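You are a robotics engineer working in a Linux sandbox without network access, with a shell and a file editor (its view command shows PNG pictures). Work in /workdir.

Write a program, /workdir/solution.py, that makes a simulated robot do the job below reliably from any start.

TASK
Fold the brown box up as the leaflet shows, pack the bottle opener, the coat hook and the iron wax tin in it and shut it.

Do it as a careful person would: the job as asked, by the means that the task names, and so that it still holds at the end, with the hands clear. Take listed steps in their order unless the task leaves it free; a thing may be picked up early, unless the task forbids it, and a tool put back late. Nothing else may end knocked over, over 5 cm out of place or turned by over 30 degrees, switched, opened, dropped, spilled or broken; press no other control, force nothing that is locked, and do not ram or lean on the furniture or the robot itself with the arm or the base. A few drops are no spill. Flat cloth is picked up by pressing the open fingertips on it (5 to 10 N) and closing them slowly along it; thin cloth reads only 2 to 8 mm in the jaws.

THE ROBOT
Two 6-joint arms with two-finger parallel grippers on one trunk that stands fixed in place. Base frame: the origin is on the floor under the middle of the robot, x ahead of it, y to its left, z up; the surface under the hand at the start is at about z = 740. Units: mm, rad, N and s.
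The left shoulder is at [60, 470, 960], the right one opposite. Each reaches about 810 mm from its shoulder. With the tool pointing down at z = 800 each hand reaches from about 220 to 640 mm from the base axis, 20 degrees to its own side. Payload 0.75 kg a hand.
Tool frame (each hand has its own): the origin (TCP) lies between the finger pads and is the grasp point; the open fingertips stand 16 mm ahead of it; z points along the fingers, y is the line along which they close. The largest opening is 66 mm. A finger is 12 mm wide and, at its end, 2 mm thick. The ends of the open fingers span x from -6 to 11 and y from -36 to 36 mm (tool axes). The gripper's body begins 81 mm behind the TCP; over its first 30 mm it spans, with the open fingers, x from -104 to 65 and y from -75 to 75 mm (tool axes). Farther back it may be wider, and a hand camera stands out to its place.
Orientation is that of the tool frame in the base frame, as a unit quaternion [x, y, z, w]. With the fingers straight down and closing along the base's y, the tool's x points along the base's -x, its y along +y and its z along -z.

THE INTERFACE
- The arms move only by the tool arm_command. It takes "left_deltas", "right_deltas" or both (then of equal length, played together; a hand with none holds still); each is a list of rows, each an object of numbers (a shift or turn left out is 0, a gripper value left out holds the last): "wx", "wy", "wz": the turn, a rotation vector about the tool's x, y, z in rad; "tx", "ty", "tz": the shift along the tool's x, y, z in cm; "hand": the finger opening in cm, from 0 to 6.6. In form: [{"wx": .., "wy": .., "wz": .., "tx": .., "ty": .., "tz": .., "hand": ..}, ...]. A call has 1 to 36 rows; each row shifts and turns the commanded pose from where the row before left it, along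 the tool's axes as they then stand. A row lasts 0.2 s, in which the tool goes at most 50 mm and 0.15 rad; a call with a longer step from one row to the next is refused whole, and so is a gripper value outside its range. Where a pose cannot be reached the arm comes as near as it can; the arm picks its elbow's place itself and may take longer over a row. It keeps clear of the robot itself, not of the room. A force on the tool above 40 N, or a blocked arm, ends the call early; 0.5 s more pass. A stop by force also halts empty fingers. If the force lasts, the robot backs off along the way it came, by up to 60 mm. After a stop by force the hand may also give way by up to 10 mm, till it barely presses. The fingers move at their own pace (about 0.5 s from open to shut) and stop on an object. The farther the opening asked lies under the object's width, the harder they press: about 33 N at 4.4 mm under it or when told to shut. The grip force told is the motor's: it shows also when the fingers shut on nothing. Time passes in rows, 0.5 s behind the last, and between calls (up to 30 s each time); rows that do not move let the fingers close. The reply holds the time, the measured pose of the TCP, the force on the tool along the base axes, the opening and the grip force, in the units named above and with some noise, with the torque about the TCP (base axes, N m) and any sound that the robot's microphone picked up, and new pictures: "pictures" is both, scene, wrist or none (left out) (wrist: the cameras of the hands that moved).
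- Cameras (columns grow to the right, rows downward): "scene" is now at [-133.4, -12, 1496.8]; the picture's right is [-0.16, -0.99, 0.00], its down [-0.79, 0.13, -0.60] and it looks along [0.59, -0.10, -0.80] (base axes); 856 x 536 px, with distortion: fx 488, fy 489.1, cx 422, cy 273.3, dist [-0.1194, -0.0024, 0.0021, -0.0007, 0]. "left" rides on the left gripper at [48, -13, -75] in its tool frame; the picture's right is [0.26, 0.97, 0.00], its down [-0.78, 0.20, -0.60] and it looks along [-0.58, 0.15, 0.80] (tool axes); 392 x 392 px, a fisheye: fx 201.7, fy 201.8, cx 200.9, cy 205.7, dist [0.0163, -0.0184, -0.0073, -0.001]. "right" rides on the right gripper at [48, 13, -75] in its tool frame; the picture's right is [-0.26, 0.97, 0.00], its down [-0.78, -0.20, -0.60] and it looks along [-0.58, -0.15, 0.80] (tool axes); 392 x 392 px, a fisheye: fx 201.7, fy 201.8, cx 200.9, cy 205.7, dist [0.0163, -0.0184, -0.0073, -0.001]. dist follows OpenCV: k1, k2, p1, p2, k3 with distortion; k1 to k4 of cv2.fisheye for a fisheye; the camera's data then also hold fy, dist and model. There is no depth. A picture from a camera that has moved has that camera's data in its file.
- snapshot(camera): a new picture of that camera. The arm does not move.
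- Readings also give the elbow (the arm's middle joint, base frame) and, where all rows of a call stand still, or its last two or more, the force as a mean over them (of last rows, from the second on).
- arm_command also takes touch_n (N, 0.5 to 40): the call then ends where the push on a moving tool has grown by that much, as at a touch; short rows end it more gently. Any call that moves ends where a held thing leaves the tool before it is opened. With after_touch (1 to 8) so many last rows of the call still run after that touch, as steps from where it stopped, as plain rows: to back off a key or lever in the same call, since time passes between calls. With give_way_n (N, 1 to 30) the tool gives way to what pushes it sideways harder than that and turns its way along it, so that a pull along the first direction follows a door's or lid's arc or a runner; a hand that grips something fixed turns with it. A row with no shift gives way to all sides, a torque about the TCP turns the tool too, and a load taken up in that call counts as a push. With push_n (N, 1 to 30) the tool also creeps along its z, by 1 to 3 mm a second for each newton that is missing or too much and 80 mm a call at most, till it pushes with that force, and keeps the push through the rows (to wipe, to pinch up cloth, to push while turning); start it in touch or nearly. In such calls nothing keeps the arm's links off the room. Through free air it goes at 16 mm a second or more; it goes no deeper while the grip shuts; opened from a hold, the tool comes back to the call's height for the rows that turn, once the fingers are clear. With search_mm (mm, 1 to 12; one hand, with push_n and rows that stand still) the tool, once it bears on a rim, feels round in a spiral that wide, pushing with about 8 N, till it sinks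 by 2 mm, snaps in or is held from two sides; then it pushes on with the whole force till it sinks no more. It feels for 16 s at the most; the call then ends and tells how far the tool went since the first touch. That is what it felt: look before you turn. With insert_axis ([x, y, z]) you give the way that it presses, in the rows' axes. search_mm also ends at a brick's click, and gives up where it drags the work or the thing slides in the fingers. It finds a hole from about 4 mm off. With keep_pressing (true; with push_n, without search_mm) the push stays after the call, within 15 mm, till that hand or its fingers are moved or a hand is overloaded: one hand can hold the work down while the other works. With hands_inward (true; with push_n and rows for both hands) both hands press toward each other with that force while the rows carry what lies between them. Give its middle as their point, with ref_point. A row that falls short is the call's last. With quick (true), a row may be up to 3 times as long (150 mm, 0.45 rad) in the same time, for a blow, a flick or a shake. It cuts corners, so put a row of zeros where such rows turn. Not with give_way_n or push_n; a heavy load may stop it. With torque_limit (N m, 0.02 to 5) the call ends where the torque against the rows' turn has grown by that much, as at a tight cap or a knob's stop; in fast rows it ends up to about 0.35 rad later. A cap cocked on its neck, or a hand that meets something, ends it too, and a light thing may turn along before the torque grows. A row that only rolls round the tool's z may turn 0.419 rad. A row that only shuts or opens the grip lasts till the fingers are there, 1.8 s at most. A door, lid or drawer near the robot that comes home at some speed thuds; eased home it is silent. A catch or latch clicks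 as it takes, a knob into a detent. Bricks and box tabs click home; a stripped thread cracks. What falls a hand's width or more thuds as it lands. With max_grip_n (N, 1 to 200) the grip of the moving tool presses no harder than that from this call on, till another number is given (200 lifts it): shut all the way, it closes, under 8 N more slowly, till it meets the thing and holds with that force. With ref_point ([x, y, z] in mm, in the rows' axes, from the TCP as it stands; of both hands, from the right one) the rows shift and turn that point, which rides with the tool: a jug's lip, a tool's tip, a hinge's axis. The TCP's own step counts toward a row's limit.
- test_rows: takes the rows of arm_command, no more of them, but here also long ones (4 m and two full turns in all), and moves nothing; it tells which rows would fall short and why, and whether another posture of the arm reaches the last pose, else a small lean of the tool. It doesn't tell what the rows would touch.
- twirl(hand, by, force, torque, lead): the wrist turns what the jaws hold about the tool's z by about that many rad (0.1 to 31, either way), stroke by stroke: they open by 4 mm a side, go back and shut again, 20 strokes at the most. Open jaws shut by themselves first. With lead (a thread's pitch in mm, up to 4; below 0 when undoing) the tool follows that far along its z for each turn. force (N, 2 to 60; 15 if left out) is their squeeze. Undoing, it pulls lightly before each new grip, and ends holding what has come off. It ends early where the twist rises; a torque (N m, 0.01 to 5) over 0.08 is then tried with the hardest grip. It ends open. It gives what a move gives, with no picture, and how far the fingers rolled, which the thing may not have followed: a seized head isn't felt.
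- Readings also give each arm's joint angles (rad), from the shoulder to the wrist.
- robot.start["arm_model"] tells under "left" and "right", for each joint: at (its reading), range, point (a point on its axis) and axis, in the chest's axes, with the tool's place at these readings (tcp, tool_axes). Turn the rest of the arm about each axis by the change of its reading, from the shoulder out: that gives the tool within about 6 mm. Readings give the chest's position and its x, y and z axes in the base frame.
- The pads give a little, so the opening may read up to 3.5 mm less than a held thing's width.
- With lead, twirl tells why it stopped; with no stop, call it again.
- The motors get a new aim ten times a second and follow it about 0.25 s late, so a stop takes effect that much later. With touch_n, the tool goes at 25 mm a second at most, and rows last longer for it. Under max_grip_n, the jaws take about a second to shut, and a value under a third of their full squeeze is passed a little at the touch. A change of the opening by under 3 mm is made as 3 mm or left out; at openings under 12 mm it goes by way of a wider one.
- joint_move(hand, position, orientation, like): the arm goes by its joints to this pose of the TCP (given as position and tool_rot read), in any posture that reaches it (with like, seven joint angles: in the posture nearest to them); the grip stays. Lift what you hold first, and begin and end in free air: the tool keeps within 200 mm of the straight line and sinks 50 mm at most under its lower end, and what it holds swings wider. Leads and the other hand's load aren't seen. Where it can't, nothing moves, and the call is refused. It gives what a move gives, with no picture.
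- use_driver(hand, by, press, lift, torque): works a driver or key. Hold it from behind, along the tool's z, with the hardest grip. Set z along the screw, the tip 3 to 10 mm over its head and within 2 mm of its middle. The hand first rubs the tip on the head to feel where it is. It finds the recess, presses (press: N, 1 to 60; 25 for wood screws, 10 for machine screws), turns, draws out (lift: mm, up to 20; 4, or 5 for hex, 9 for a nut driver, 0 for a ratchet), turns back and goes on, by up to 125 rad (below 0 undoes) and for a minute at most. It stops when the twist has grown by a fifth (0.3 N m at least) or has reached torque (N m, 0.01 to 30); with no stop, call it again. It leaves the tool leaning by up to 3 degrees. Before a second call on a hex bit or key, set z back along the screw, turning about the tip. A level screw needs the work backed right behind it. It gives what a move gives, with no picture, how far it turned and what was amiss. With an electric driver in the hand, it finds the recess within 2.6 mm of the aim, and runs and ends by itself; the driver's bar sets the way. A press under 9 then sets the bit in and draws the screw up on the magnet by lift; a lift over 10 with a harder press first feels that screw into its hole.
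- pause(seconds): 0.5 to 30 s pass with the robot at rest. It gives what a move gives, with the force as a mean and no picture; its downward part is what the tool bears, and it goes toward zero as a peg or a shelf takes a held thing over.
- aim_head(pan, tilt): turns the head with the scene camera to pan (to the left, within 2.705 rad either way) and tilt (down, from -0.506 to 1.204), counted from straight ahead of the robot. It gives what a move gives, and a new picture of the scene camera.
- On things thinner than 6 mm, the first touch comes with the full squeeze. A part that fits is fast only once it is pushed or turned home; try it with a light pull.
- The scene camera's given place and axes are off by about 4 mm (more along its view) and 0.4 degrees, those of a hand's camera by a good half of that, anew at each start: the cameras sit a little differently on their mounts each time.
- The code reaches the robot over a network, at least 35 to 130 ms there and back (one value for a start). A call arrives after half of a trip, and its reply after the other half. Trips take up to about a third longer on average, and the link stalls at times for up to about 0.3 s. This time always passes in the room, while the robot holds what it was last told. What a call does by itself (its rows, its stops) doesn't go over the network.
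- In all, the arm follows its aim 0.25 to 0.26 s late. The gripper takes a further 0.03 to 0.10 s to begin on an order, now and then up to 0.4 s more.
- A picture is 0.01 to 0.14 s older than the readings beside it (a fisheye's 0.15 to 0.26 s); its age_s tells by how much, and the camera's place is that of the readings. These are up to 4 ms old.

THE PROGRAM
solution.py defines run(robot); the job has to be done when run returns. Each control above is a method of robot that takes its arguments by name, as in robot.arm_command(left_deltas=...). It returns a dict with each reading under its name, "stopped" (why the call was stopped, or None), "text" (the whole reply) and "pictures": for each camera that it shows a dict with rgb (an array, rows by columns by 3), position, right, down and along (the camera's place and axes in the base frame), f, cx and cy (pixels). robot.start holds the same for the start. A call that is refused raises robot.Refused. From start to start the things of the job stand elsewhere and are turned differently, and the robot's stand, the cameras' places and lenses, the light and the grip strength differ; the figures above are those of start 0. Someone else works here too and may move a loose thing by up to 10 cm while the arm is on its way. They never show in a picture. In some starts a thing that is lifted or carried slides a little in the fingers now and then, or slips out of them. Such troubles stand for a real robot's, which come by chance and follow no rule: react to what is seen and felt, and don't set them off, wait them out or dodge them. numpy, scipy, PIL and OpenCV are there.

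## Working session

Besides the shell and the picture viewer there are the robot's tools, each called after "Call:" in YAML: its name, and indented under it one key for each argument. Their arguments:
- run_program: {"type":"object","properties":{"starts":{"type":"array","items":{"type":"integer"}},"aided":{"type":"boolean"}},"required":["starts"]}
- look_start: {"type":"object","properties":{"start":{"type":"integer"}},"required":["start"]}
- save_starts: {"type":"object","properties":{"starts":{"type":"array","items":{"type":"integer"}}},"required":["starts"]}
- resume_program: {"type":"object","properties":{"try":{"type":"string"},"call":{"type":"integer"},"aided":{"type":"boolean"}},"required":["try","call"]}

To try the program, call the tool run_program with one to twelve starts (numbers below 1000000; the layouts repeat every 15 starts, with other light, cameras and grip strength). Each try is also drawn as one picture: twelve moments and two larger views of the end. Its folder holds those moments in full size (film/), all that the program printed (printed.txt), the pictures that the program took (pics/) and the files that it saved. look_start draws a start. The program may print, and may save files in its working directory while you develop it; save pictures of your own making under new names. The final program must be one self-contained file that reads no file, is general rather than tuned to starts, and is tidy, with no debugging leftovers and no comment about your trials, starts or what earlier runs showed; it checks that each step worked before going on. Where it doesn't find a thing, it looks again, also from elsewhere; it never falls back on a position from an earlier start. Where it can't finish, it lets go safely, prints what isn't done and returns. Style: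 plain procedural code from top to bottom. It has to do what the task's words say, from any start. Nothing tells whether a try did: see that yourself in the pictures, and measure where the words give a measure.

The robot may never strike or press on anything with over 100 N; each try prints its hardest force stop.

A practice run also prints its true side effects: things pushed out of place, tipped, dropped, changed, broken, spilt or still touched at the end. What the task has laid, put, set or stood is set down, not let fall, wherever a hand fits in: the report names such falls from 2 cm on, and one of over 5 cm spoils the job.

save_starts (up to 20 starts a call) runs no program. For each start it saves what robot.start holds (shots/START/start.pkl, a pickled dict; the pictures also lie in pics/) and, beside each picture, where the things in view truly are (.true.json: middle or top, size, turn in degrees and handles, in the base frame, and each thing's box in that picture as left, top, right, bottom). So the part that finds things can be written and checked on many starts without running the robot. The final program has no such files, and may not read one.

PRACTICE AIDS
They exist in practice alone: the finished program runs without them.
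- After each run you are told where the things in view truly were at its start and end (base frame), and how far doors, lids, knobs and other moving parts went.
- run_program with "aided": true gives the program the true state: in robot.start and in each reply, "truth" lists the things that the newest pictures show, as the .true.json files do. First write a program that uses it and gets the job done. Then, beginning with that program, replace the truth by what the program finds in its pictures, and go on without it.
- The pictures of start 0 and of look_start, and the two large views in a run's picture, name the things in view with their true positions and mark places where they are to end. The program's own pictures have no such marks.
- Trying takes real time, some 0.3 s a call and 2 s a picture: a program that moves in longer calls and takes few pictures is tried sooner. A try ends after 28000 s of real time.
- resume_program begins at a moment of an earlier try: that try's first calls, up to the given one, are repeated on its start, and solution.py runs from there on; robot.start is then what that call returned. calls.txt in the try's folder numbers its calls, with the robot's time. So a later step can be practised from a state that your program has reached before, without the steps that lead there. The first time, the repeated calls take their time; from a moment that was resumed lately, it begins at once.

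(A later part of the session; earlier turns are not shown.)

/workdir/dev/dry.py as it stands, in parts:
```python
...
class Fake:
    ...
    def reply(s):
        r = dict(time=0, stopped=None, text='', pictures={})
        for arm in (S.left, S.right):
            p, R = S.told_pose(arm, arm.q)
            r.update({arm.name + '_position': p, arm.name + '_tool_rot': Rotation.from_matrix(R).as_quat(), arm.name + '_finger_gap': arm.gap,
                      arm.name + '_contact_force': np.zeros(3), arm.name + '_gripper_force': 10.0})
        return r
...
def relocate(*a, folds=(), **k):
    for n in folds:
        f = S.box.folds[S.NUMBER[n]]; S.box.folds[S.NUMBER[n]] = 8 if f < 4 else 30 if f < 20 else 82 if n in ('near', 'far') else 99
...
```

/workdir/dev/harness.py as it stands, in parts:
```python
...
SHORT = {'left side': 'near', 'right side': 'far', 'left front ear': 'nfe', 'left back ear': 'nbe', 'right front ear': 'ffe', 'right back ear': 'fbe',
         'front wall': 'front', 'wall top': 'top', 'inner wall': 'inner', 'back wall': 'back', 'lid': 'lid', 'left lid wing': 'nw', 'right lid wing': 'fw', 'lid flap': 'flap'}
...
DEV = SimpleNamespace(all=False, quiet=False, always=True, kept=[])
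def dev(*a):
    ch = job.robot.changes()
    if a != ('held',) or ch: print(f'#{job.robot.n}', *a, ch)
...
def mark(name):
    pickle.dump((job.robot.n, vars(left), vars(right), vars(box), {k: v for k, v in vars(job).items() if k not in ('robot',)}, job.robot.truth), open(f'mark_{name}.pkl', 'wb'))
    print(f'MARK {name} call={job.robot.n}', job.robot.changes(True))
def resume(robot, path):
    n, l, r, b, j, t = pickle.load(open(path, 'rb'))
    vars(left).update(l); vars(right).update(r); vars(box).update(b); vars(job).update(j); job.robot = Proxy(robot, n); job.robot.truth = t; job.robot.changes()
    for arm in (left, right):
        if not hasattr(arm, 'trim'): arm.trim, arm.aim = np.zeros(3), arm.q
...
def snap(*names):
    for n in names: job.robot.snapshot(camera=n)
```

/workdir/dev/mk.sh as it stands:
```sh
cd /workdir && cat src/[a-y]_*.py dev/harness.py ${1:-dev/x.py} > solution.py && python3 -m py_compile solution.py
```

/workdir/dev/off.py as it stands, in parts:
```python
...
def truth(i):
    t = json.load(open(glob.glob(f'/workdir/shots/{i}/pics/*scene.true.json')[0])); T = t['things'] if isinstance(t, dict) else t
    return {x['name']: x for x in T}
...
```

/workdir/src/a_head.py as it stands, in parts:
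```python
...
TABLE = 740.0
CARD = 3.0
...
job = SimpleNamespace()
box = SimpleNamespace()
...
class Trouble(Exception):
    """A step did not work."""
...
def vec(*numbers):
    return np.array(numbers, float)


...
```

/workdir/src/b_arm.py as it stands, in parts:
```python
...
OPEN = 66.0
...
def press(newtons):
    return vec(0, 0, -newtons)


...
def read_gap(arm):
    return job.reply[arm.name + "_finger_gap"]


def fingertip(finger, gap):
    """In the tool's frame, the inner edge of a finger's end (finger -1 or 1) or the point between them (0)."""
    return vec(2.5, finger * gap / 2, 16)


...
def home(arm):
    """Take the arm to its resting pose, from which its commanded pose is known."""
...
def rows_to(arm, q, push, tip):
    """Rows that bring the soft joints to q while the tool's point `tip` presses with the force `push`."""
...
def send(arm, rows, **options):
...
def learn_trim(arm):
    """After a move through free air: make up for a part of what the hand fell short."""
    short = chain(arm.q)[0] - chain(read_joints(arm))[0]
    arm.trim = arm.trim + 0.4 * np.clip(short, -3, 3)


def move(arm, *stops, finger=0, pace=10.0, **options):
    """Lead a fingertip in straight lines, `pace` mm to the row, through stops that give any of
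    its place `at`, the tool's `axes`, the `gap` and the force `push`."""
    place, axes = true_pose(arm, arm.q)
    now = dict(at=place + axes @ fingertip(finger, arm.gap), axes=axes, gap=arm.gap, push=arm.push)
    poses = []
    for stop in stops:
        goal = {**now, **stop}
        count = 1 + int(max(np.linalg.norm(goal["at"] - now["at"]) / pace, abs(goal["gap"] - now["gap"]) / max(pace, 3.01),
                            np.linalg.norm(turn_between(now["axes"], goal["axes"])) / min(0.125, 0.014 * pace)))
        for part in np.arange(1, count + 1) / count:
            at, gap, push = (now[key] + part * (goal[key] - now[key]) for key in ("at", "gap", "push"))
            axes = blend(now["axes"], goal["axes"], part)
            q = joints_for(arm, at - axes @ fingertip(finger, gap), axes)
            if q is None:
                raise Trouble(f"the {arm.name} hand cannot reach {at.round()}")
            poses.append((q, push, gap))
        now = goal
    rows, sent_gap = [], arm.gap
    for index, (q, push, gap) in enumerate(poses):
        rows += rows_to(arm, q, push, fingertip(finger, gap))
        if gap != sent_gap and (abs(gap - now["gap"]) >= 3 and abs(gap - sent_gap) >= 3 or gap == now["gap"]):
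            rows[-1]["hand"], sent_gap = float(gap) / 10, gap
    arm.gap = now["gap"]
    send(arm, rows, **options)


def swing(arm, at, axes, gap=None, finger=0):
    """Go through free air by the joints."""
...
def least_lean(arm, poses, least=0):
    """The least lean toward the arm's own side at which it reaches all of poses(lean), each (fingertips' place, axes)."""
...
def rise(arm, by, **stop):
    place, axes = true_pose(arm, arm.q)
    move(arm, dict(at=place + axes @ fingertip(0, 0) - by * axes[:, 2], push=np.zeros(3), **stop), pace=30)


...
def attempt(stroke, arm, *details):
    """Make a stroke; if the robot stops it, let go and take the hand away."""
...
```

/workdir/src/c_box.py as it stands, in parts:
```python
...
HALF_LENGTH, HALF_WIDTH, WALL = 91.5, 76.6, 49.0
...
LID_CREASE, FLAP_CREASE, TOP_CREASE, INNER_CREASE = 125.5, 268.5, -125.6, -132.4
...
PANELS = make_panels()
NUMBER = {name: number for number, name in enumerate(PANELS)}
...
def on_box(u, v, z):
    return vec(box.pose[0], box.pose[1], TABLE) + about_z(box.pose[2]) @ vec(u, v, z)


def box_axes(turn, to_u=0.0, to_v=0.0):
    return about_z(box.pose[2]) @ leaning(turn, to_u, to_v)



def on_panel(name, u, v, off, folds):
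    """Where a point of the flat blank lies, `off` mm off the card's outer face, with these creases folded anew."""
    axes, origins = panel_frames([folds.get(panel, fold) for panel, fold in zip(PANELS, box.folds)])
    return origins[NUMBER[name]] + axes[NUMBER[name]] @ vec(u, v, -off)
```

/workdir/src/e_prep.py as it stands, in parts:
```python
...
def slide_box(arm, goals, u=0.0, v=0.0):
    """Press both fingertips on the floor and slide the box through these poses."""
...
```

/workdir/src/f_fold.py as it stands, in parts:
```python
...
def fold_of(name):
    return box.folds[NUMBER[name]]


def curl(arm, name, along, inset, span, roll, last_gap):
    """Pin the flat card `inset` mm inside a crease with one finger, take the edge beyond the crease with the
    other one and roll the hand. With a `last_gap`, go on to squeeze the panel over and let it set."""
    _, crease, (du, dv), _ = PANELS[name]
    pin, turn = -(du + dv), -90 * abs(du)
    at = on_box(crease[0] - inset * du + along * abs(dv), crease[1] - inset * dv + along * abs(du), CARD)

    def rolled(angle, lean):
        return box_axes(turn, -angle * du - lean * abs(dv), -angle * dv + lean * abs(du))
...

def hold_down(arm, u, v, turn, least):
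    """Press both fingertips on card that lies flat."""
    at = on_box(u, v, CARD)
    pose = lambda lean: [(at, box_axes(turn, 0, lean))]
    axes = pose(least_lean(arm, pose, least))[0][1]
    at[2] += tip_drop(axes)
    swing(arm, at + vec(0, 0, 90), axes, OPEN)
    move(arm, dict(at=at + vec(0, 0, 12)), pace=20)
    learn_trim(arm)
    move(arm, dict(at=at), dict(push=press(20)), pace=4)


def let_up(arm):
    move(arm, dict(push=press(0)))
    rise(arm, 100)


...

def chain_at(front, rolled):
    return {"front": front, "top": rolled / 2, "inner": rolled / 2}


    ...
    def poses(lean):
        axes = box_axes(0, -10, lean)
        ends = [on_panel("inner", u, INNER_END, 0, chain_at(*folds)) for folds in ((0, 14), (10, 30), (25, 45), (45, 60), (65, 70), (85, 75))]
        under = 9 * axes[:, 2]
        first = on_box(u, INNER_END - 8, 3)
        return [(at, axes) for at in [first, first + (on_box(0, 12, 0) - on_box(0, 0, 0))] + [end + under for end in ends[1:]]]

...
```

```bash
cd /workdir && head -95 runs/030_start0/printed.txt | cut -c1-150
```

```text
 95l [-0 0 3] e[-1 -0 -0] F12 g66.1/0 box=384,101,0/-1/0
 96l [9 30 3] e[-4 -6 -0] F2 g65.8/0 box=389,123,0/0/0
 97l [9 30 3] e[0 1 -0] F-2 g66.1/0 box=390,124,0/0/0
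#101 seen 454 [392.5 122.6  -0.1] 
 105l [-113 10 1] e[-0 1 0] F18 g57.7/5 box=387,125,0/0/0
 106l [-109 10 4] e[-4 1 -0] F20 g57.4/9 near=5.1
 107l [-109 10 6] e[-4 1 -0] F19 g57.1/8 near=9.9
 108l [-108 10 9] e[-4 1 -0] F21 g56.6/6 box=388,124,0/-1/0 near=17.7
 109l [-106 10 15] e[-3 1 -0] F21 g55.4/8 box=388,123,0/-1/0 near=31.0
#110 held box=389,123,0/-1/0
 111l [-112 10 18] e[-0 1 -0] F-3 g66.1/0 box=391,123,0/-1/0 near=12.0
#115 seen 395 [393.1 121.   -1. ] near:10.2 
 119l [-113 10 1] e[1 1 -0] F17 g56.3/10 box=388,122,0/-1/0
 120l [-106 10 13] e[-3 1 -1] F20 g53.5/6 box=388,122,0/-2/0 near=41.0
 121l [-99 10 21] e[-2 1 -1] F25 g49.6/5 box=388,121,0/-2/0 near=65.6
 122l [-95 10 17] e[-6 1 3] F30 g49.3/9 box=389,121,0/-2/0 near=66.6
#123 held box=390,120,0/-2/0
 124l [-111 10 23] e[-0 1 -1] F-3 g65.8/0 box=394,120,1/-2/0 near=36.9
#128 seen 339 [395.9 118.2  -2. ] near:38.0 
 132l [-106 10 1] e[2 1 0] F16 g51.0/6 box=390,120,0/-2/0 near=38.4
 133l [-96 10 12] e[-1 1 -2] F16 g40.6/0 box=390,120,0/-3/0 near=75.4
 134l [-87 10 17] e[-4 1 -1] F27 g38.4/0 near=95.1
 135l [-83 10 13] e[-4 1 -0] F25 g27.2/0 near=109.9
 136l [-79 10 9] e[-4 1 -0] F27 g16.8/0 near=122.3
 137l [-75 10 6] e[-4 0 1] F25 g9.2/11 box=392,119,0/-3/0 nbe=-7.0 nfe=-7.0 near=138.4
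#138 held box=393,119,0/-3/0 nbe=-12.9 nfe=-12.9 near=140.7
 139l [-103 10 23] e[24 -1 -12] F5 g21.3/0 box=397,118,0/-3/0 nbe=0.1 nfe=-0.2 near=116.7 stopped in row 2 (left hand): the force on the tool passed i
#139 STOPPED 
 140l [-79 9 11] e[1 -2 6] F-3 g33.6/1 box=407,116,0/-2/0 near=95.0
 141l [-12 5 86] e[3 -1 8] F1 g33.3/0 box=417,114,1/-1/0 near=83.1
#145 seen 543 [418.2 113.3  -0.3] near:82.6 
 148l [113 10 1] e[0 -1 -0] F18 g65.0/0 box=417,114,0/-1/0
 149l [113 10 1] e[-0 -0 -0] F19 g61.0/7 box=418,115,0/-1/0
 150l [110 10 4] e[2 0 0] F7 g60.8/6 far=6.0
 151l [110 10 6] e[1 0 0] F7 g60.5/6 box=418,115,0/0/0 far=10.5
 152l [110 10 9] e[-6 2 -3] F4 g34.2/0 box=423,114,0/0/0 far=0.1
 153l [96 10 10] e[2 4 0] F7 g33.0/0 box=418,116,0/1/0
 155l [112 10 18] e[1 1 -1] F-3 g66.1/0 box=414,116,0/0/0
#159 seen 368 [416.2 114.    0.7] far:-0.2 
 163l [113 10 1] e[-0 -2 0] F18 g58.5/6 box=415,116,0/0/0
 164l [109 10 4] e[2 -1 0] F8 g58.2/6 box=414,116,0/1/0 far=5.3
 165l [109 10 6] e[2 0 0] F5 g58.0/5 far=9.7
 166l [108 10 9] e[1 1 -0] F7 g57.1/8 box=413,117,0/1/0 far=16.8
 167l [106 10 15] e[-5 2 -4] F6 g40.6/0 far=1.3
#168 held box=415,117,0/1/0
 169l [112 10 18] e[1 -1 -0] F-3 g65.8/0 box=411,117,0/1/0
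#173 seen 364 [413.  115.2   1.4] far:1.1 
 177l [113 10 1] e[1 0 0] F19 g59.6/8 box=413,117,0/1/0
 178l [110 10 4] e[3 1 0] F6 g59.4/7 far=7.0
 179l [110 10 6] e[3 1 -0] F6 g59.1/7 box=412,117,0/1/0 far=11.3
 180l [109 10 9] e[2 2 -0] F7 g57.7/7 box=411,117,0/2/0 far=19.3
 181l [106 10 15] e[1 3 -0] F6 g55.4/6 box=409,116,0/3/0 far=32.0
 183l [112 10 18] e[-0 -1 1] F-4 g65.5/0 box=406,116,0/3/0 far=12.6
#187 seen 363 [408.9 114.5   3.2] far:12.0 
 191l [113 10 1] e[1 0 -0] F19 g58.0/9 box=410,116,0/3/0 near=82.3
 192l [107 10 14] e[0 2 -1] F6 g51.5/5 box=405,115,0/4/0 far=40.4
 193l [99 10 21] e[1 4 -1] F15 g44.8/4 box=398,114,0/6/0 far=58.2
#195 held box=397,114,0/6/0
 196l [110 10 23] e[-0 1 -2] F-3 g66.1/0 box=393,114,0/6/0 far=30.9
#200 seen 331 [395.6 112.4   6. ] far:34.1 
 204l [107 10 1] e[-0 -0 -0] F21 g56.3/7 box=397,114,0/6/0
 205l [100 10 13] e[-1 2 -2] F6 g45.4/4 box=392,114,0/6/0 far=63.9
 206l [91 10 18] e[1 4 -2] F17 g39.5/0 box=385,114,0/7/0 far=82.4
 207l [85 10 13] e[7 4 3] F18 g35.8/4 far=85.9
 208l [84 10 12] e[5 4 1] F3 g27.4/0 far=98.5 stopped in row 1 (left hand): the held thing left the tool; the commanded pose is now the measured one
#208 STOPPED 
 209l [89 14 14] e[4 0 4] F0 g39.5/0 box=381,114,0/7/0 far=75.7
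 210l [22 14 88] e[1 -5 11] F-2 g39.5/0 box=370,113,0/6/0 far=50.1
#214 seen 375 [372.6 111.5   6.7] far:27.5 
 218l [110 10 1] e[-8 -2 -0] F23 g40.3/6 box=374,112,0/6/0 far=51.4
 219l [95 10 10] e[1 1 -1] F6 g36.4/0 box=371,113,0/7/0 far=79.0
 220l [90 10 15] e[2 2 0] F21 g35.3/0 far=97.6
 221l [86 10 12] e[1 2 0] F18 g24.4/0 far=111.3
 222l [82 10 8] e[1 1 -0] F18 g12.6/0 far=125.0
 223l [79 10 5] e[4 1 2] F19 g8.4/7 fbe=-0.8 ffe=-0.8 far=134.7
#224 held box=370,113,0/7/0 fbe=-2.5 ffe=-2.5 far=135.6
 225l [107 10 23] e[1 -0 0] F-3 g65.5/0 box=366,113,0/6/0 fbe=-1.2 ffe=-1.0 far=80.0
#229 seen 275 [368.6 111.4   6.8] far:81.5 
MARK sides call=229 box=366,113,0/6/0 near=81.8 fbe=-1.2 ffe=-1.0 far=80.0
 232r [-45 -168 6] e[-1 -1 -1] F22 g65.8/0 box=365,113,1/7/0
 237l [87 -112 31] e[2 1 -0] F-3 g7.8/0 ffe=10.0
 238l [78 -108 33] e[3 1 -0] F-3 g7.8/1 ffe=22.4 far=82.4
 239l [70 -102 35] e[2 -0 0] F1 g7.8/0 box=364,113,1/7/0 front=-0.8 ffe=34.8 far=85.4
 240l [63 -93 36] e[1 -0 1] F-3 g7.8/0 ffe=51.7
 241l [60 -84 37] e[1 -2 0] F-2 g7.8/0 ffe=65.7 far=84.5
 242l [58 -73 37] e[0 -2 1] F-2 g7.8/0 ffe=81.4 far=83.1
 243l [60 -63 37] e[-1 -3 1] F-2 g7.8/1 ffe=96.0
 244l [63 -53 36] e[-1 -2 1] F-2 g7.8/0 ffe=112.6 far=81.9
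 245l [70 -45 35] e[-0 -2 2] F-2 g7.8/0 ffe=129.1 far=80.3
 246l [78 -39 33] e[-2 -2 -0] F2 g7.8/1 ffe=144.0 far=79.2
#247 held ffe=145.9
 248l [58 -73 37] e[0 -0 0] F1 g7.8/0 ffe=86.5 far=73.9
MARK ear1 call=250 box=364,113,1/7/0 near=81.8 fbe=-1.2 ffe=86.3 far=73.9
 253l [96 113 29] e[-0 1 -1] F1 g8.1/0 fbe=3.2 far=75.1
 254l [97 113 29] e[-1 0 -1] F1 g8.1/0 fbe=0.8
```

View /workdir/runs/030_start0/film.png

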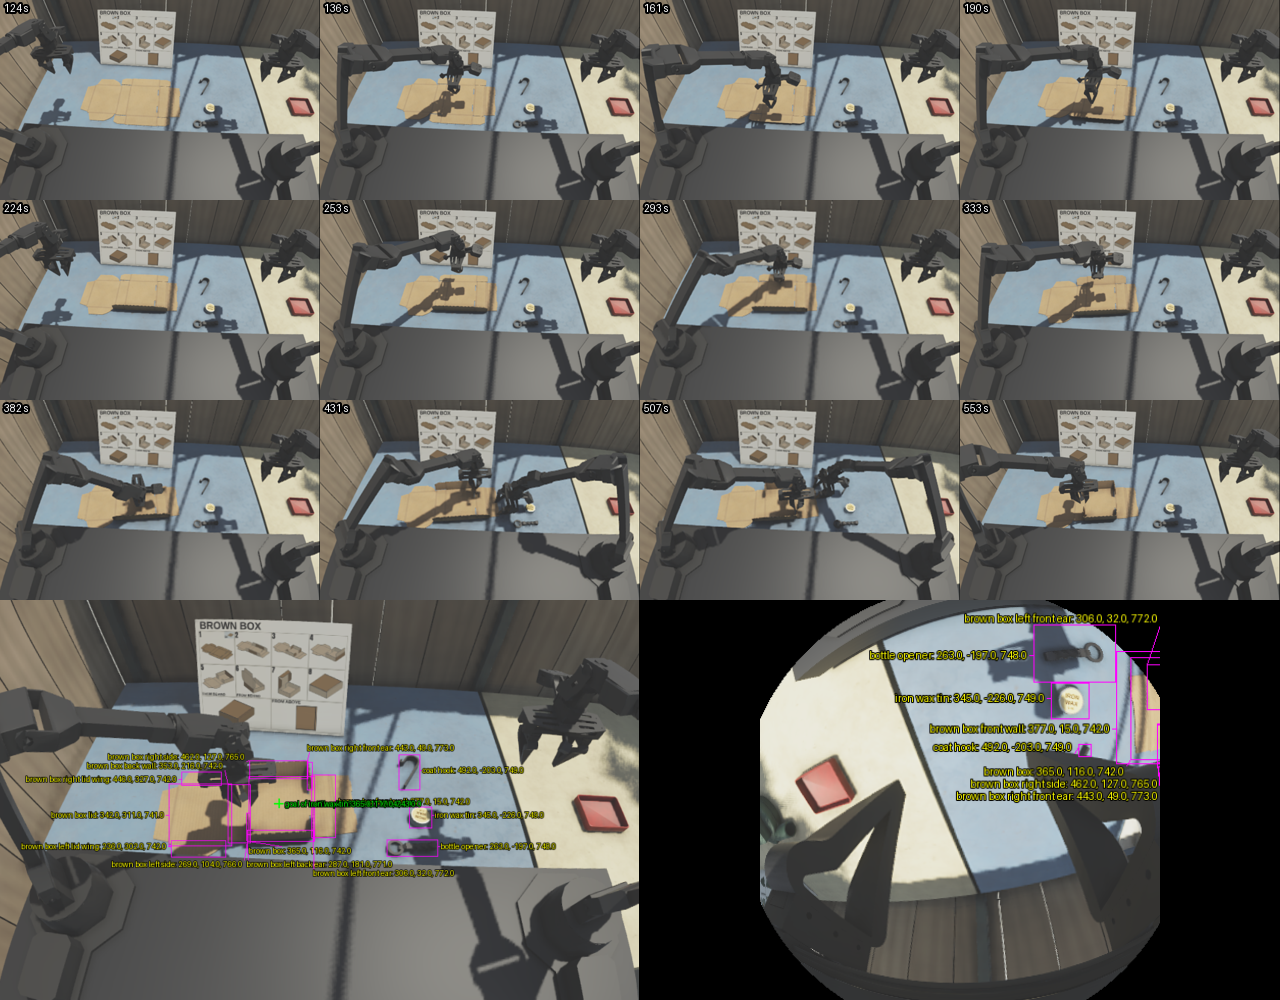

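```bash
cd /workdir && for r in 021_start0 022_start0 024_start0 025_start0 026_start0 027_start0; do echo "== $r $(wc -l < runs/$r/printed.txt) $(grep -c . runs/$r/solution.py) $(grep -n '^def ' runs/$r/solution.py | tail -12 | cut -d' ' -f2 | cut -d'(' -f1 | tr '\n' ' ')"; done; sed -n '/^def run/,$p' runs/022_start0/solution.py | head -40; head -40 runs/022_start0/printed.txt | cut -c1-140
```

```text
== 021_start0 14 571 slide_box squeeze fold_side dev keep mark resume begin snap hold_floor arc run 
== 022_start0 35 571 slide_box squeeze fold_side dev keep mark resume begin snap hold_floor arc run 
== 024_start0 26 543 survey relocate slide_box dev keep mark resume begin snap hold_floor arc run 
== 025_start0 35 552 relocate slide_box dev keep mark resume begin snap hold_floor arc pinch run 
== 026_start0 17 552 relocate slide_box dev keep mark resume begin snap hold_floor arc pinch run 
== 027_start0 25 547 relocate slide_box dev keep mark resume begin snap hold_floor arc pinch run 
def run(robot):
    resume(robot, '/workdir/runs/020_start0/mark_placed.pkl')
    hold_floor(right, 0, -45, box_axes(-90, 0, -20))
    s, v = 1, 25
    axes = box_axes(90, s * 8, 20)
    swing(left, arc(s, v, 58, 0) + vec(0, 0, 70), axes, 0.0)
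    move(left, dict(at=arc(s, v, 58, 0) + vec(0, 0, 10)), pace=20); settle(left)
    move(left, dict(at=arc(s, v, 58, 0)), dict(push=press(3)), pace=3)
    move(left, dict(at=arc(s, v, 47, 0)), pace=2)
    for th in (10, 20, 30, 40, 50):
        move(left, dict(at=arc(s, v, 47, th), push=press(0)), pace=3)
    move(left, dict(at=arc(s, v, 62, 30)), dict(at=arc(s, v, 60, 0)), pace=6)
    move(left, dict(at=arc(s, v, 45, 3)), pace=4)
    move(left, dict(at=arc(s, v, 38, 15)), pace=4)
    th0 = 15
    for th, wait in ((60, 0), (90, 0), (90, 10), (120, 0), (150, 0)):
        move(left, *[dict(at=arc(s, v, 36, t)) for t in np.linspace(th0, th, 6)[1:]], pace=5)
        if wait: job.reply = job.robot.pause(seconds=wait); dev('waited')
        th0 = th - 65 if th > 70 else 10
        move(left, *[dict(at=arc(s, v, 36, t)) for t in np.linspace(th, max(th0 - 25, 10), 6)[1:]], pace=5)
        th0 = max(th0 - 25, 10)
        dev('released')
    job.reply = job.robot.pause(seconds=20); dev('waited')
    snap('scene', 'left', 'right')
  93 r [0 -45 85] e[-1.4 1.4 -1.7] F[-5 -8 1] g66.1/0 box=384,101,1/-1/0
  94 r [0 -45 17] e[-4.1 1.1 -1.9] F[0 2 2] g66.1/0 
  95 r [0 -45 5] e[-2.9 0.7 -1.1] F[1 4 18] g65.8/0 box=384,101,0/-1/0
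  96 l [150 25 71] e[-0.1 1.9 -2.9] F[-9 5 1] g0.0/26 
  97 l [150 25 11] e[-0.8 0.7 -1.9] F[-1 0 2] g0.0/26 
  98 l [150 25 11] e[-2.8 0.4 -6.1] F[7 -4 -1] g0.0/26 
  99 l [150 25 11] e[-1.8 1.0 -3.9] F[-2 1 -2] g0.0/26 
  100 l [150 25 11] e[-1.3 0.4 -2.2] F[-3 1 -2] g0.0/26 
  101 l [150 25 2] e[3.2 -0.3 3.1] F[2 0 1] g0.0/26 
  102 l [138 25 1] e[6.6 3.8 0.3] F[11 -4 -1] g0.0/25 
  103 l [138 25 10] e[0.6 -1.0 -2.7] F[8 -3 -3] g0.0/26 far=1.2
  104 l [136 25 18] e[1.1 -0.8 -2.6] F[9 -4 -3] g0.0/25 
  105 l [132 25 25] e[2.4 -1.3 -2.3] F[9 -6 -3] g0.0/26 
  106 l [128 25 32] e[1.6 -0.3 -2.4] F[9 -4 -4] g0.0/26 
  107 l [122 25 38] e[2.5 -0.2 -2.2] F[9 -4 -2] g0.0/26 
  108 l [151 25 2] e[2.2 0.8 3.9] F[-9 5 3] g0.0/25 
  109 l [136 25 4] e[6.0 1.0 0.2] F[13 -7 -4] g0.0/26 far=3.5
  110 l [128 25 11] e[3.6 -0.4 -1.2] F[8 -5 -2] g0.0/26 box=382,102,0/1/0 far=-0.0
  111 l [109 25 33] e[1.8 -1.2 -1.0] F[8 -3 -3] g0.0/26 
  112 l [127 25 8] e[3.0 0.2 4.2] F[-8 4 2] g0.0/26 
#112 released | box=382,102,0/1/0
  113 l [91 25 37] e[2.5 -1.8 -0.6] F[8 -5 -2] g0.0/26 
  114 l [127 25 8] e[2.5 0.3 3.9] F[-8 3 2] g0.0/26 
#114 released | box=382,102,0/1/0
  115 l [91 25 37] e[2.8 -0.9 -0.3] F[8 -4 -2] g0.0/26 
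#116 waited | box=382,102,0/1/0
  117 l [127 25 8] e[2.5 0.1 4.3] F[-8 4 1] g0.0/26 
#117 released | box=382,102,0/1/0
  118 l [73 25 33] e[3.2 -1.8 0.8] F[7 -4 -3] g0.0/26 
  119 l [123 25 20] e[2.9 0.6 5.0] F[-9 4 1] g0.0/25 
#119 released | box=382,102,0/1/0
  120 l [60 25 20] e[3.2 -2.4 1.0] F[8 -4 -3] g0.0/25 
  121 l [110 25 33] e[3.3 -0.5 4.8] F[-8 4 2] g0.0/25 
#121 released | box=382,102,0/1/0
#122 waited | box=382,102,0/0/0
```

```bash
cd /workdir && sed -n '/^def hold_floor/,$p' runs/024_start0/solution.py | head -50; cat runs/024_start0/printed.txt | cut -c1-140
```

```text
def hold_floor(arm, u, v, axes, force=15):
    at = on_box(u, v, CARD + tip_drop(axes))
    swing(arm, at + vec(0, 0, 80), axes, OPEN)
    move(arm, dict(at=at + vec(0, 0, 12)), pace=20); learn_trim(arm)
    move(arm, dict(at=at), dict(push=press(force)), pace=4)
def arc(s, v, r, th):
    t = np.radians(th)
    return on_box(s * (HALF_LENGTH + r * np.cos(t)), v, max(r * np.sin(t), 0) + 1.5)
def run(robot):
    resume(robot, '/workdir/runs/020_start0/mark_placed.pkl')
    hold_floor(right, 0, -45, box_axes(-90, 0, -20))
    s, v = 1, 25
    axes = box_axes(90, s * 8, 20)
    swing(left, arc(s, v, 58, 0) + vec(0, 0, 70), axes, 0.0)
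    move(left, dict(at=arc(s, v, 58, 0) + vec(0, 0, 10)), pace=20); learn_trim(left)
    move(left, dict(at=arc(s, v, 58, 0)), dict(push=press(3)), pace=3)
    inward = lambda th: 6 * (arc(s, v, 0, 0) - arc(s, v, 1, th))
    move(left, dict(at=arc(s, v, 50.5, 0)), dict(push=press(3) + inward(0)), pace=2)
    for th in (8, 20, 35, 50):
        move(left, dict(at=arc(s, v, 50.5, th), push=inward(th)), pace=3)
    move(left, dict(push=press(0)), dict(at=arc(s, v, 62, 30)), dict(at=arc(s, v, 60, 0)), pace=6)
    move(left, dict(at=arc(s, v, 45, 3)), pace=4)
    move(left, dict(at=arc(s, v, 38, 15)), pace=4)
    th0 = 15
    for th, wait in ((60, 0), (90, 0), (90, 10), (120, 0), (150, 0)):
        move(left, *[dict(at=arc(s, v, 36, t)) for t in np.linspace(th0, th, 6)[1:]], pace=5)
        if wait: job.reply = job.robot.pause(seconds=wait); dev('waited')
        th0 = max(th - 90, 10)
        move(left, *[dict(at=arc(s, v, 36, t)) for t in np.linspace(th, th0, 6)[1:]], pace=5)
    job.reply = job.robot.pause(seconds=20); dev('waited')
    snap('scene', 'left', 'right')
  93 r [0 -45 85] e[-2.3 0.8 0.6] F[-5 -8 1] g66.1/0 
  94 r [0 -45 17] e[0.6 1.3 1.1] F[-0 1 2] g66.1/0 
  95 r [0 -45 5] e[2.0 -0.5 -0.9] F[2 5 15] g65.8/0 box=384,101,0/-1/0
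  96 l [150 25 71] e[-1.0 1.2 0.3] F[-8 5 1] g0.0/26 
  97 l [150 25 11] e[-2.2 0.6 -1.2] F[-3 1 2] g0.0/26 
  98 l [150 25 2] e[1.5 -0.5 0.3] F[-4 1 6] g0.0/26 
  99 l [142 25 1] e[-2.0 2.9 0.6] F[10 2 0] g0.0/26 box=382,100,0/0/0
  100 l [142 25 9] e[-2.6 3.5 -2.0] F[11 1 -3] g0.0/26 box=381,100,0/0/0 far=5.4
  101 l [139 25 19] e[-23.4 -16.5 -5.7] F[9 -6 -4] g0.0/26 box=381,101,0/0/0 far=-0.0
  102 l [133 25 30] e[-20.7 -13.2 -7.6] F[9 -6 -3] g0.0/25 
  103 l [124 25 40] e[-16.0 -7.1 -9.3] F[9 -5 -2] g0.0/25 
  104 l [151 25 1] e[-0.2 -0.7 0.7] F[-9 5 2] g0.0/26 
  105 l [136 25 4] e[1.2 -0.9 1.0] F[9 -5 -3] g0.0/25 
  106 l [128 25 11] e[0.6 -1.3 1.2] F[9 -5 -3] g0.0/25 
  107 l [109 25 33] e[1.1 -0.6 1.5] F[8 -4 -4] g0.0/26 
  108 l [127 25 8] e[-0.2 -0.8 0.8] F[-8 4 3] g0.0/26 
  109 l [91 25 37] e[1.1 -1.5 0.6] F[8 -4 -2] g0.0/26 
  110 l [127 25 8] e[0.0 -1.2 0.4] F[-8 5 2] g0.0/26 
  111 l [91 25 37] e[0.9 -0.6 1.4] F[8 -5 -3] g0.0/26 
#112 waited | box=381,101,0/0/0
  113 l [127 25 8] e[-0.2 -1.1 1.1] F[-7 4 2] g0.0/26 box=381,100,0/0/0
  114 l [73 25 33] e[1.6 -1.4 1.2] F[7 -3 -2] g0.0/26 
  115 l [123 25 19] e[0.8 -0.6 1.2] F[-8 4 1] g0.0/26 
  116 l [60 25 20] e[1.6 -1.3 1.2] F[6 -4 -3] g0.0/25 
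  117 l [109 25 33] e[0.9 -0.2 0.8] F[-7 4 1] g0.0/26 
#118 waited | box=381,100,0/0/0
```

```bash
cd /workdir && sed -n '/^def run/,$p' runs/027_start0/solution.py | head -30; cat runs/027_start0/printed.txt | cut -c1-140
```

```text
def run(robot):
    resume(robot, '/workdir/runs/026_start0/mark_held.pkl')
    s, v = 1, 25
    now = lambda: job.robot.truth['brown box right side']['now'] if not hasattr(DEV, 'dry') else 30
    for th, wait in ((92, 5), (92, 10), (92, 30), (92, 60), (92, 120), (150, 5), (150, 30), (150, 90)):
        th0 = max(now() - 30, 1)
        move(left, dict(at=arc(s, v, 64, th0 + 25)), dict(at=arc(s, v, 60, th0)), dict(at=arc(s, v, 42, th0)), *[dict(at=arc(s, v, 38, min(t, 179)) + vec(0, 0, min(179 - t, 0))) for t in np.linspace(th0, th, 9)[1:]], pace=12)
        while wait > 0: job.reply = job.robot.pause(seconds=min(wait, 30)); wait -= 30
        dev('waited', job.reply['time'])
        back = max(th - 25, 45)
        move(left, dict(at=arc(s, v, 45, back)), dict(at=arc(s, v, 68, back - 15)), dict(at=arc(s, v, 70, 70)), pace=12)
    job.reply = job.robot.pause(seconds=30); dev('waited')
    snap('scene', 'left', 'right')
  112 l [90 25 39] e[9.0 3.9 3.2] F[10 -4 -2] g0.0/26 box=379,95,0/5/0 far=86.9
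#113 waited 178.8 | box=379,95,0/5/0 far=87.8
  114 l [115 25 67] e[-0.0 -1.6 2.0] F[6 -4 -2] g0.0/26 far=49.3
  115 l [90 25 39] e[5.7 1.7 2.5] F[9 -4 -3] g0.0/26 far=90.6
#116 waited 195.6 | box=379,95,0/5/0 far=90.9
  117 l [115 25 67] e[0.8 -1.4 2.3] F[9 -4 -3] g0.0/26 box=379,94,0/5/0 far=52.6
  118 l [90 25 39] e[5.8 1.1 2.1] F[10 -5 -4] g0.0/26 far=90.1
#119 waited 232.1 | box=378,94,0/5/0 far=89.9
  120 l [115 25 67] e[1.3 -1.3 1.7] F[8 -4 -2] g0.0/26 far=52.6
  121 l [90 25 39] e[5.5 1.1 2.4] F[9 -5 -3] g0.0/26 far=89.3
#123 waited 299.2 | box=378,93,0/5/0 far=88.2
  124 l [115 25 67] e[0.9 -1.3 1.6] F[8 -4 -2] g0.0/26 far=52.6
  125 l [90 25 39] e[4.7 1.0 2.8] F[10 -6 -3] g0.0/26 far=89.1
#129 waited 427.7 | box=377,93,0/6/0 far=87.3
  130 l [115 25 67] e[1.1 -0.6 2.0] F[8 -4 -2] g0.0/26 far=52.6
  131 l [59 25 20] e[9.6 2.0 7.1] F[3 1 6] g0.0/26 far=133.5
#132 waited 439.2 | box=377,93,0/6/0 fbe=-2.7 ffe=-2.7 far=135.8
  133 l [115 25 67] e[1.1 1.9 1.1] F[-8 5 1] g0.0/26 fbe=-1.2 ffe=-1.1 far=78.5
  134 l [59 25 20] e[8.4 1.2 7.1] F[1 0 6] g0.0/26 far=135.1
#135 waited 475.7 | box=377,93,0/6/0 fbe=-6.2 ffe=-6.2 far=137.6
  136 l [115 25 67] e[0.9 1.1 1.5] F[-8 4 1] g0.0/26 fbe=-0.9 ffe=-0.9 far=81.9
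  137 l [59 25 20] e[7.9 0.7 7.4] F[1 2 8] g0.0/26 far=135.4
#140 waited 573.5 | box=377,92,0/6/0 fbe=-7.1 ffe=-7.1 far=138.0
  141 l [115 25 67] e[1.1 3.2 1.6] F[-6 4 1] g0.0/26 fbe=-0.8 ffe=-0.8 far=82.2
#142 waited | box=377,92,0/6/0 fbe=-0.8 far=82.2
```

```bash
cd /workdir && python3 - <<'EOF'
p='src/b_arm.py'; s=open(p).read()
a=s.index("    rows, sent_gap = [], arm.gap"); b=s.index("    arm.gap = now[\"gap\"]")
s=s[:a]+'''    rows, sent_gap = [], arm.gap
    for q, push, gap in poses:
        rows += rows_to(arm, q, push, fingertip(finger, gap))
    # The fingers are quicker than the arm, so they get their orders one row later.
    rows += [{}] * (poses[-1][2] != arm.gap)
    for row, (_, _, gap) in zip(rows[-len(poses):], poses):
        if gap != sent_gap and (min(abs(gap - now["gap"]), abs(gap - sent_gap)) >= 3 or gap == now["gap"]):
            row["hand"], sent_gap = float(gap) / 10, gap
'''+s[b:]
open(p,'w').write(s)

p='src/f_fold.py'; s=open(p).read()
a=s.index('def curl('); b=s.index('def hold_down(')
s=s[:a]+'''def curl(arm, name, along, inset, stage):
    """Pin the flat card `inset` mm inside a crease with one finger, take the edge beyond the crease with the
    other one and roll the hand: stage 0 lifts a flat panel, 1 bends it further, 2 squeezes it right over."""
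    _, crease, (du, dv), _ = PANELS[name]
    pin, turn, roll = -(du + dv), -90 * abs(du), (26, 46, 43)[stage]
    at = on_box(crease[0] - inset * du + along * abs(dv), crease[1] - inset * dv + along * abs(du), CARD)

    def rolled(angle, lean):
        return box_axes(turn, -angle * du - lean * abs(dv), -angle * dv + lean * abs(du))

    lean = least_lean(arm, lambda lean: [(at - rolled(angle, lean) @ vec(0, 33 * pin, 0), rolled(angle, lean)) for angle in (-3, roll)])
    at[2] += 5.5 * np.sin(np.radians(abs(lean)))
    swing(arm, at + vec(0, 0, 85), rolled(-3.5, lean), OPEN, pin)
    move(arm, dict(at=at + vec(0, 0, 8)), finger=pin, pace=20)
    learn_trim(arm)
    move(arm, dict(at=at), dict(push=press(17)), finger=pin, pace=4)
    send(arm, [dict(hand=(inset + 18) / 10), {}, {}], max_grip_n=(10, 6, 6)[stage])
    for angles in ((-2, -0.5, 1.5, 5, roll),) if stage == 0 else ((roll / 2,), (roll,)):
        arm.gap = read_gap(arm)
        move(arm, *(dict(at=at, axes=rolled(angle, lean)) for angle in angles), finger=pin, pace=7)
    while stage == 2 and read_gap(arm) > 10.5:
        before = arm.gap = read_gap(arm)
        move(arm, dict(at=at, gap=max(before - 9, 7.5)), finger=pin, max_grip_n=10)
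        if read_gap(arm) > before - 2:
            break
    job.reply = job.robot.pause(seconds=(1, 4, 8)[stage])
    dev("held")
    gap = arm.gap = read_gap(arm)
    move(arm, dict(at=at, push=press(7)), dict(gap=OPEN), dict(axes=rolled(roll / 2, lean), at=at + vec(0, 0, 8), push=press(0)), finger=pin, pace=7)
    rise(arm, 90)
    return gap


def fold_over(name, along, length, goal):
    """Curl a panel in strokes till it stays folded by `goal` degrees."""
    for _ in range(9):
        fold = fold_of(name)
        if fold >= goal:
            return
        inset = min(60 - length * np.cos(np.radians(max(fold - 6, 0))), 22)
        attempt(curl, left, name, along, inset, int(fold > 5) + int(fold > 24))
        relocate(left, folds=[name])
    raise Trouble(f"the {name} panel does not stay folded")


'''+s[b:]
a=s.index('def chain_at(')
s=s[:a]+'''def roll_front(arm):
    """Raise the front wall on one finger's pad, then press the inner wall over with the other finger and squeeze it home."""
    steep = box_axes(0, 0, -36)
    lifts = [on_panel("top", 0, INNER_CREASE - 2, 0, {"front": angle}) + 8 * steep[:, 2] for angle in (0, 12, 25, 40)]
    lifts[0][2] = TABLE + 1
    pushes = [on_panel("front", 0, -HALF_WIDTH - 37, -2, {"front": angle}) for angle in (60, 75, 90)]
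    before = lifts[0] + on_box(0, -14, 0) - on_box(0, 0, 0)
    swing(arm, before + vec(0, 0, 80), steep, OPEN, -1)
    move(arm, dict(at=before + vec(0, 0, 8)), finger=-1, pace=20)
    learn_trim(arm)
    move(arm, dict(at=before), dict(at=lifts[0]), finger=-1, pace=4)
    for at in lifts[1:] + pushes:
        move(arm, dict(at=at), finger=-1, pace=5)
    job.reply = job.robot.pause(seconds=4)
    dev("held")
    for height, lean, gap in ((37, 36, 46), (34, 24, 42), (30, 12, 36), (24, 0, 28), (18, 0, 20), (15, 0, 12)):
        move(arm, dict(at=on_box(0, -HALF_WIDTH, height), axes=box_axes(0, 0, -lean), gap=gap), finger=-1, pace=5, max_grip_n=20)
    move(arm, dict(gap=4), finger=-1, max_grip_n=40)
    job.reply = job.robot.pause(seconds=2)
    dev("held", job.reply["text"][-100:])
    move(arm, dict(gap=24))
    rise(arm, 80)
'''
open(p,'w').write(s)
EOF
cat > dev/x.py <<'EOF'
def true_fold(*names):
    if hasattr(DEV, 'dry'): return
    long = {v: k for k, v in SHORT.items()}
    for n in names:
        box.folds[NUMBER[n]] = job.robot.truth['brown box ' + long[n]]['now']
def run(robot):
    resume(robot, '/workdir/runs/030_start0/mark_ears.pkl')
    slide_box(left, [vec(395, 152, 0)]); relocate(left); mark('slid')
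    for k in range(6):
        total = fold_of('top') + fold_of('inner')
        if total > 78: break
        attempt(curl, left, 'inner', 0, 6.8 + min(60 - 52 * np.cos(np.radians(max(total - 8, 0))), 22), int(total > 5) + int(total > 24))
        relocate(left); true_fold('top', 'inner')
        if hasattr(DEV, 'dry'): box.folds[NUMBER['top']] = box.folds[NUMBER['inner']] = (6, 17, 45)[k]
        relocate(left)
    mark('inner')
    hold_down(left, 0, 105, 90, 12); mark('held')
    DEV.all = True
    roll_front(right)
    let_up(left); snap('scene', 'left', 'right'); mark('front')
EOF
sh dev/mk.sh && python3 dev/dry.py
```

```text
Traceback (most recent call last):
  File "/workdir/dev/dry.py", line 91, in <module>
    try: S.run(FAKE); print('dry ok', FAKE.n, 'calls')
         ~~~~~^^^^^^
  File "solution.py", line 815, in run
    slide_box(left, [vec(395, 152, 0)]); relocate(left); mark('slid')
    ~~~~~~~~~^^^^^^^^^^^^^^^^^^^^^^^^^^
  File "solution.py", line 622, in slide_box
    move(arm, dict(at=way[0][0] + vec(0, 0, 12)), pace=20)
    ~~~~^^^^^^^^^^^^^^^^^^^^^^^^^^^^^^^^^^^^^^^^^^^^^^^^^^
  File "solution.py", line 251, in move
    rows += [{}] * (poses[-1][2] != arm.gap)
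            ~~~~~^~~~~~~~~~~~~~~~~~~~~~~~~~~
TypeError: can't multiply sequence by non-int of type 'numpy.bool'
```

```bash
cd /workdir && python3 - <<'EOF'
p='src/b_arm.py'; s=open(p).read()
s=s.replace('''    rows += [{}] * (poses[-1][2] != arm.gap)
''','''    if now["gap"] != arm.gap:
        rows.append({})
''')
open(p,'w').write(s)
EOF
sh dev/mk.sh && python3 dev/dry.py
```

```text
TROUBLE the right hand cannot reach [395.  75. 771.] ['run:827', 'roll_front:746']
```

```bash
cd /workdir && python3 - <<'EOF'
p='src/f_fold.py'; s=open(p).read()
a=s.index('def roll_front(')
s=s[:a]+'''def roll_front(arm):
    """Raise the front wall on one finger's pad, then press the inner wall over with the other finger and squeeze it home."""
    lean = least_lean(arm, lambda lean: [(on_box(0, 12 - HALF_WIDTH, 15), box_axes(0, lean, 0))])
    steep = box_axes(0, 0, -36)
    lifts = [on_panel("top", 0, INNER_CREASE - 2, 0, {"front": angle}) + 8 * steep[:, 2] for angle in (0, 12, 25, 40)]
    lifts[0][2] = TABLE + 1
    pushes = [on_panel("front", 0, -HALF_WIDTH - 37, -2, {"front": angle}) for angle in (60, 75, 90)]
    before = lifts[0] + on_box(0, -14, 0) - on_box(0, 0, 0)
    swing(arm, before + vec(0, 0, 80), steep, OPEN, -1)
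    move(arm, dict(at=before + vec(0, 0, 8)), finger=-1, pace=20)
    learn_trim(arm)
    move(arm, dict(at=before), dict(at=lifts[0]), finger=-1, pace=4)
    for at in lifts[1:] + pushes:
        move(arm, dict(at=at), finger=-1, pace=5)
    job.reply = job.robot.pause(seconds=4)
    dev("held")
    for height, roll, gap in ((37, 36, 46), (34, 24, 42), (30, 12, 36), (24, 0, 28), (18, 0, 20), (15, 0, 12)):
        axes = box_axes(0, lean * (1 - roll / 36), -roll)
        move(arm, dict(at=on_box(0, -HALF_WIDTH, height), axes=axes, gap=gap), finger=-1, pace=5, max_grip_n=20)
    move(arm, dict(gap=4), finger=-1, max_grip_n=40)
    job.reply = job.robot.pause(seconds=2)
    dev("held", job.reply["text"][-100:])
    move(arm, dict(gap=24))
    rise(arm, 80)
'''
open(p,'w').write(s)
EOF
sed -i 's/vec(395, 152, 0)/vec(388, 122, 0)/; s/attempt(curl, left, .inner., 0,/attempt(curl, left, "inner", 5,/' dev/x.py; sh dev/mk.sh && python3 dev/dry.py
```

```text
left curl:661 rail~table=20
dry ok 59 calls
```

Call:
resume_program:
  try: "030_start0"
  call: 316
  aided: true

```text
start 0: the program ran to its end; ended at 742 s after 121 calls; force stops 1, the hardest at 40 N; side effects: none; picture: runs/031_start0/film.png
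truly, at the start (base frame, mm): brown box middle [433.0, 10.0, 741.0], turned -1.0 degrees; bottle opener middle [263.0, -197.0, 748.0], turned 95.0 degrees; brown box inside top [433.0, 11.0, 743.0], turned -1.0 degrees; coat hook middle [492.0, -203.0, 749.0], turned 150.0 degrees; iron wax tin middle [345.0, -226.0, 749.0], turned 75.0 degrees; brown box left side middle [317.0, 11.0, 741.0], turned to 0.0 degrees (shut 90.0, open 0.0); brown box left front ear middle [316.0, -92.0, 741.0], turned to -0.0 degrees (shut 90.0, open 0.0); brown box left back ear middle [318.0, 111.0, 741.0], turned to 0.0 degrees (shut 90.0, open 0.0); brown box front wall middle [432.0, -92.0, 741.0], turned to -0.0 degrees (shut 90.0, open 0.0); brown box back wall middle [434.0, 111.0, 741.0], turned to -0.0 degrees (shut 90.0, open 0.0); brown box wall top middle [431.0, -120.0, 741.0], turned to -0.0 degrees (shut 90.0, open 0.0); brown box inner wall middle [431.0, -147.0, 741.0], turned to -0.0 degrees (shut 90.0, open 0.0); brown box right side middle [549.0, 8.0, 741.0], turned to 0.0 degrees (shut 90.0, open 0.0); brown box left lid wing middle [329.0, 211.0, 741.0], turned to 0.0 degrees (shut 90.0, open 0.0); brown box right front ear middle [548.0, -94.0, 741.0], turned to -0.0 degrees (shut 90.0, open 0.0); brown box lid middle [435.0, 207.0, 741.0], turned to 0.0 degrees (shut 90.0, open 0.0)
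truly, at the end (base frame, mm): brown box middle [389.0, 127.0, 742.0], turned -1.0 degrees; bottle opener middle [263.0, -197.0, 748.0], turned 95.0 degrees; brown box inside top [389.0, 129.0, 743.0], turned -1.0 degrees; coat hook middle [492.0, -203.0, 749.0], turned 150.0 degrees; iron wax tin middle [345.0, -226.0, 749.0], turned 75.0 degrees; brown box left front ear middle [320.0, 52.0, 772.0], turned to 84.2 degrees (shut 90.0, open 0.0); brown box front wall middle [388.0, 26.0, 742.0], turned to -0.0 degrees (shut 90.0, open 0.0); brown box back wall middle [390.0, 228.0, 742.0], turned to 0.0 degrees (shut 90.0, open 0.0); brown box wall top middle [388.0, -2.0, 742.0], turned to -0.2 degrees (shut 90.0, open 0.0); brown box left back ear middle [320.0, 202.0, 772.0], turned to 87.7 degrees (shut 90.0, open 0.0); brown box right front ear middle [458.0, 51.0, 773.0], turned to 85.7 degrees (shut 90.0, open 0.0); brown box right back ear middle [461.0, 200.0, 772.0], turned to 88.4 degrees (shut 90.0, open 0.0); brown box left side middle [292.0, 128.0, 766.0], turned to 76.9 degrees (shut 90.0, open 0.0); brown box lid middle [391.0, 324.0, 741.0], turned to 0.0 degrees (shut 90.0, open 0.0); brown box inner wall middle [387.0, -29.0, 742.0], turned to 0.2 degrees (shut 90.0, open 0.0); brown box left lid wing middle [286.0, 329.0, 742.0], turned to 0.3 degrees (shut 90.0, open 0.0)
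truly, parts that move: brown box left side turns from 90 (shut) to 0 (open) degrees: 0 at the start, 0 to 140.7 on the way, 76.9 at the end; brown box left front ear turns from 90 (shut) to 0 (open) degrees: -0 at the start, -12.9 to 143.1 on the way, 84.2 at the end; brown box left back ear turns from 90 (shut) to 0 (open) degrees: 0 at the start, -12.9 to 148.8 on the way, 87.7 at the end; brown box front wall turns from 90 (shut) to 0 (open) degrees: -0 at the start, -0.8 to 0.7 on the way, -0 at the end; brown box back wall turns from 90 (shut) to 0 (open) degrees: -0 at the start, -1.1 to 0.2 on the way, 0 at the end; brown box wall top turns from 90 (shut) to 0 (open) degrees: -0 at the start, -0.2 to 1.4 on the way, -0.2 at the end; brown box inner wall turns from 90 (shut) to 0 (open) degrees: -0 at the start, -0.2 to 0.7 on the way, 0.2 at the end; brown box right side turns from 90 (shut) to 0 (open) degrees: 0 at the start, 0 to 135.6 on the way, 74.7 at the end
356l [6 -151 3] e[-1 -2 1] F22 g66.1/1 box=381,117,0/6/0
 357l [6 -151 3] e[-1 0 1] F24 g59.1/9 box=381,115,0/6/0
 358l [1 -144 17] e[-3 6 -3] F12 g41.4/0 box=382,117,1/5/0
#359 held box=382,116,0/5/0
 360l [2 -150 20] e[-0 -0 0] F2 g66.1/0 box=382,118,1/5/0
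#364 seen 311 [384.7 116.3   5.2] 
#367 seen 305 [384.8 116.3   5.2] 
 370l [6 -151 3] e[-1 -1 1] F23 g64.7/0 box=382,118,0/5/0
 371l [6 -151 3] e[-1 -0 1] F23 g58.5/9 box=382,116,0/5/0
 372l [1 -144 17] e[-3 9 -5] F8 g32.8/0 box=383,118,1/3/0
 374l [3 -150 20] e[0 -0 0] F1 g66.1/0 box=383,120,1/3/0
#378 seen 314 [385.7 118.4   3.8] 
#381 seen 315 [385.7 118.3   3.8] 
 385l [6 -151 3] e[-1 -0 0] F23 g57.1/9 box=383,119,0/4/0
 386l [2 -143 17] e[-3 9 -5] F12 g34.2/0 box=384,122,1/2/0
 388l [3 -150 20] e[0 -1 -0] F2 g66.1/0 box=385,124,1/2/0
#392 seen 320 [387.5 121.8   2.4] 
#395 seen 316 [387.4 121.9   2.3] 
 399l [5 -151 2] e[-1 -1 1] F22 g58.0/9 box=385,121,1/2/0
 400l [2 -144 17] e[-4 3 -2] F12 g47.9/0 box=387,127,1/-1/0
#401 held box=387,125,0/-1/0
 402l [3 -150 19] e[-0 -1 -0] F1 g66.1/0 box=389,127,1/-1/0
#406 seen 356 [391.  125.7  -0.5] 
#409 seen 349 [391.1 125.6  -0.5] 
MARK inner call=409 box=389,127,1/-1/0 nbe=87.7 nfe=84.3 near=76.9 fbe=88.4 ffe=85.8 far=74.7
 412l [-0 105 4] e[-1 0 -1] F20 g65.8/0 box=389,127,0/-1/0
MARK held call=412 box=389,127,0/-1/0 nbe=87.7 nfe=84.3 near=76.9 fbe=88.4 ffe=85.7 far=74.7
 413r [0 -117 100] e[-1 -0 -2] F1 g66.1/0 
 414r [-0 -117 28] e[0 -1 -2] F4 g66.1/0 
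 415r [0 -103 20] e[6 -3 3] F7 g66.1/0 top=-0.2
 416r [0 -102 25] e[-1 0 -1] F-4 g66.1/0 box=389,127,1/-1/0
 417r [-0 -98 38] e[0 -0 -1] F-3 g66.1/0 
 418r [-0 -90 51] e[1 -0 -1] F-4 g66.1/0 
 419r [0 -68 53] e[0 0 -1] F2 g66.1/0 
 420r [0 -59 57] e[0 -0 -1] F2 g66.1/0 
 421r [-0 -49 58] e[1 0 -0] F1 g66.1/0 
 423r [0 -58 51] e[-0 1 -1] F-4 g45.6/0 
 424r [-1 -57 42] e[1 0 -0] F2 g41.7/0 
 425r [-1 -59 34] e[-1 0 -1] F1 g35.8/0 
 426r [0 -63 24] e[-0 0 -1] F1 g27.7/0 box=389,128,1/-1/0
 427r [0 -67 18] e[0 0 -1] F-3 g20.2/0 
 428r [0 -71 15] e[-0 1 0] F-3 g12.3/0 
 429r [-0 -75 15] e[-0 1 0] F-2 g4.5/0 
#430 held .0002], [-0.0003, -0.0002, 1.0]]
head pan, tilt: [0.049, 0.981]
stops so far: 1, the hardest at 40 N 
 431r [0 -75 15] e[0 1 1] F-2 g24.4/0 box=388,128,1/-1/0
 432r [-25 -75 91] e[-0 1 1] F-1 g24.4/0 
 433l [-0 105 4] e[-1 0 -1] F6 g65.8/0 box=389,127,1/-1/0
 434l [-0 126 102] e[-0 0 -1] F-3 g66.1/0 
MARK front call=437 box=389,127,1/-1/0 nbe=87.7 nfe=84.2 near=76.9 fbe=88.4 ffe=85.7 far=74.7
```

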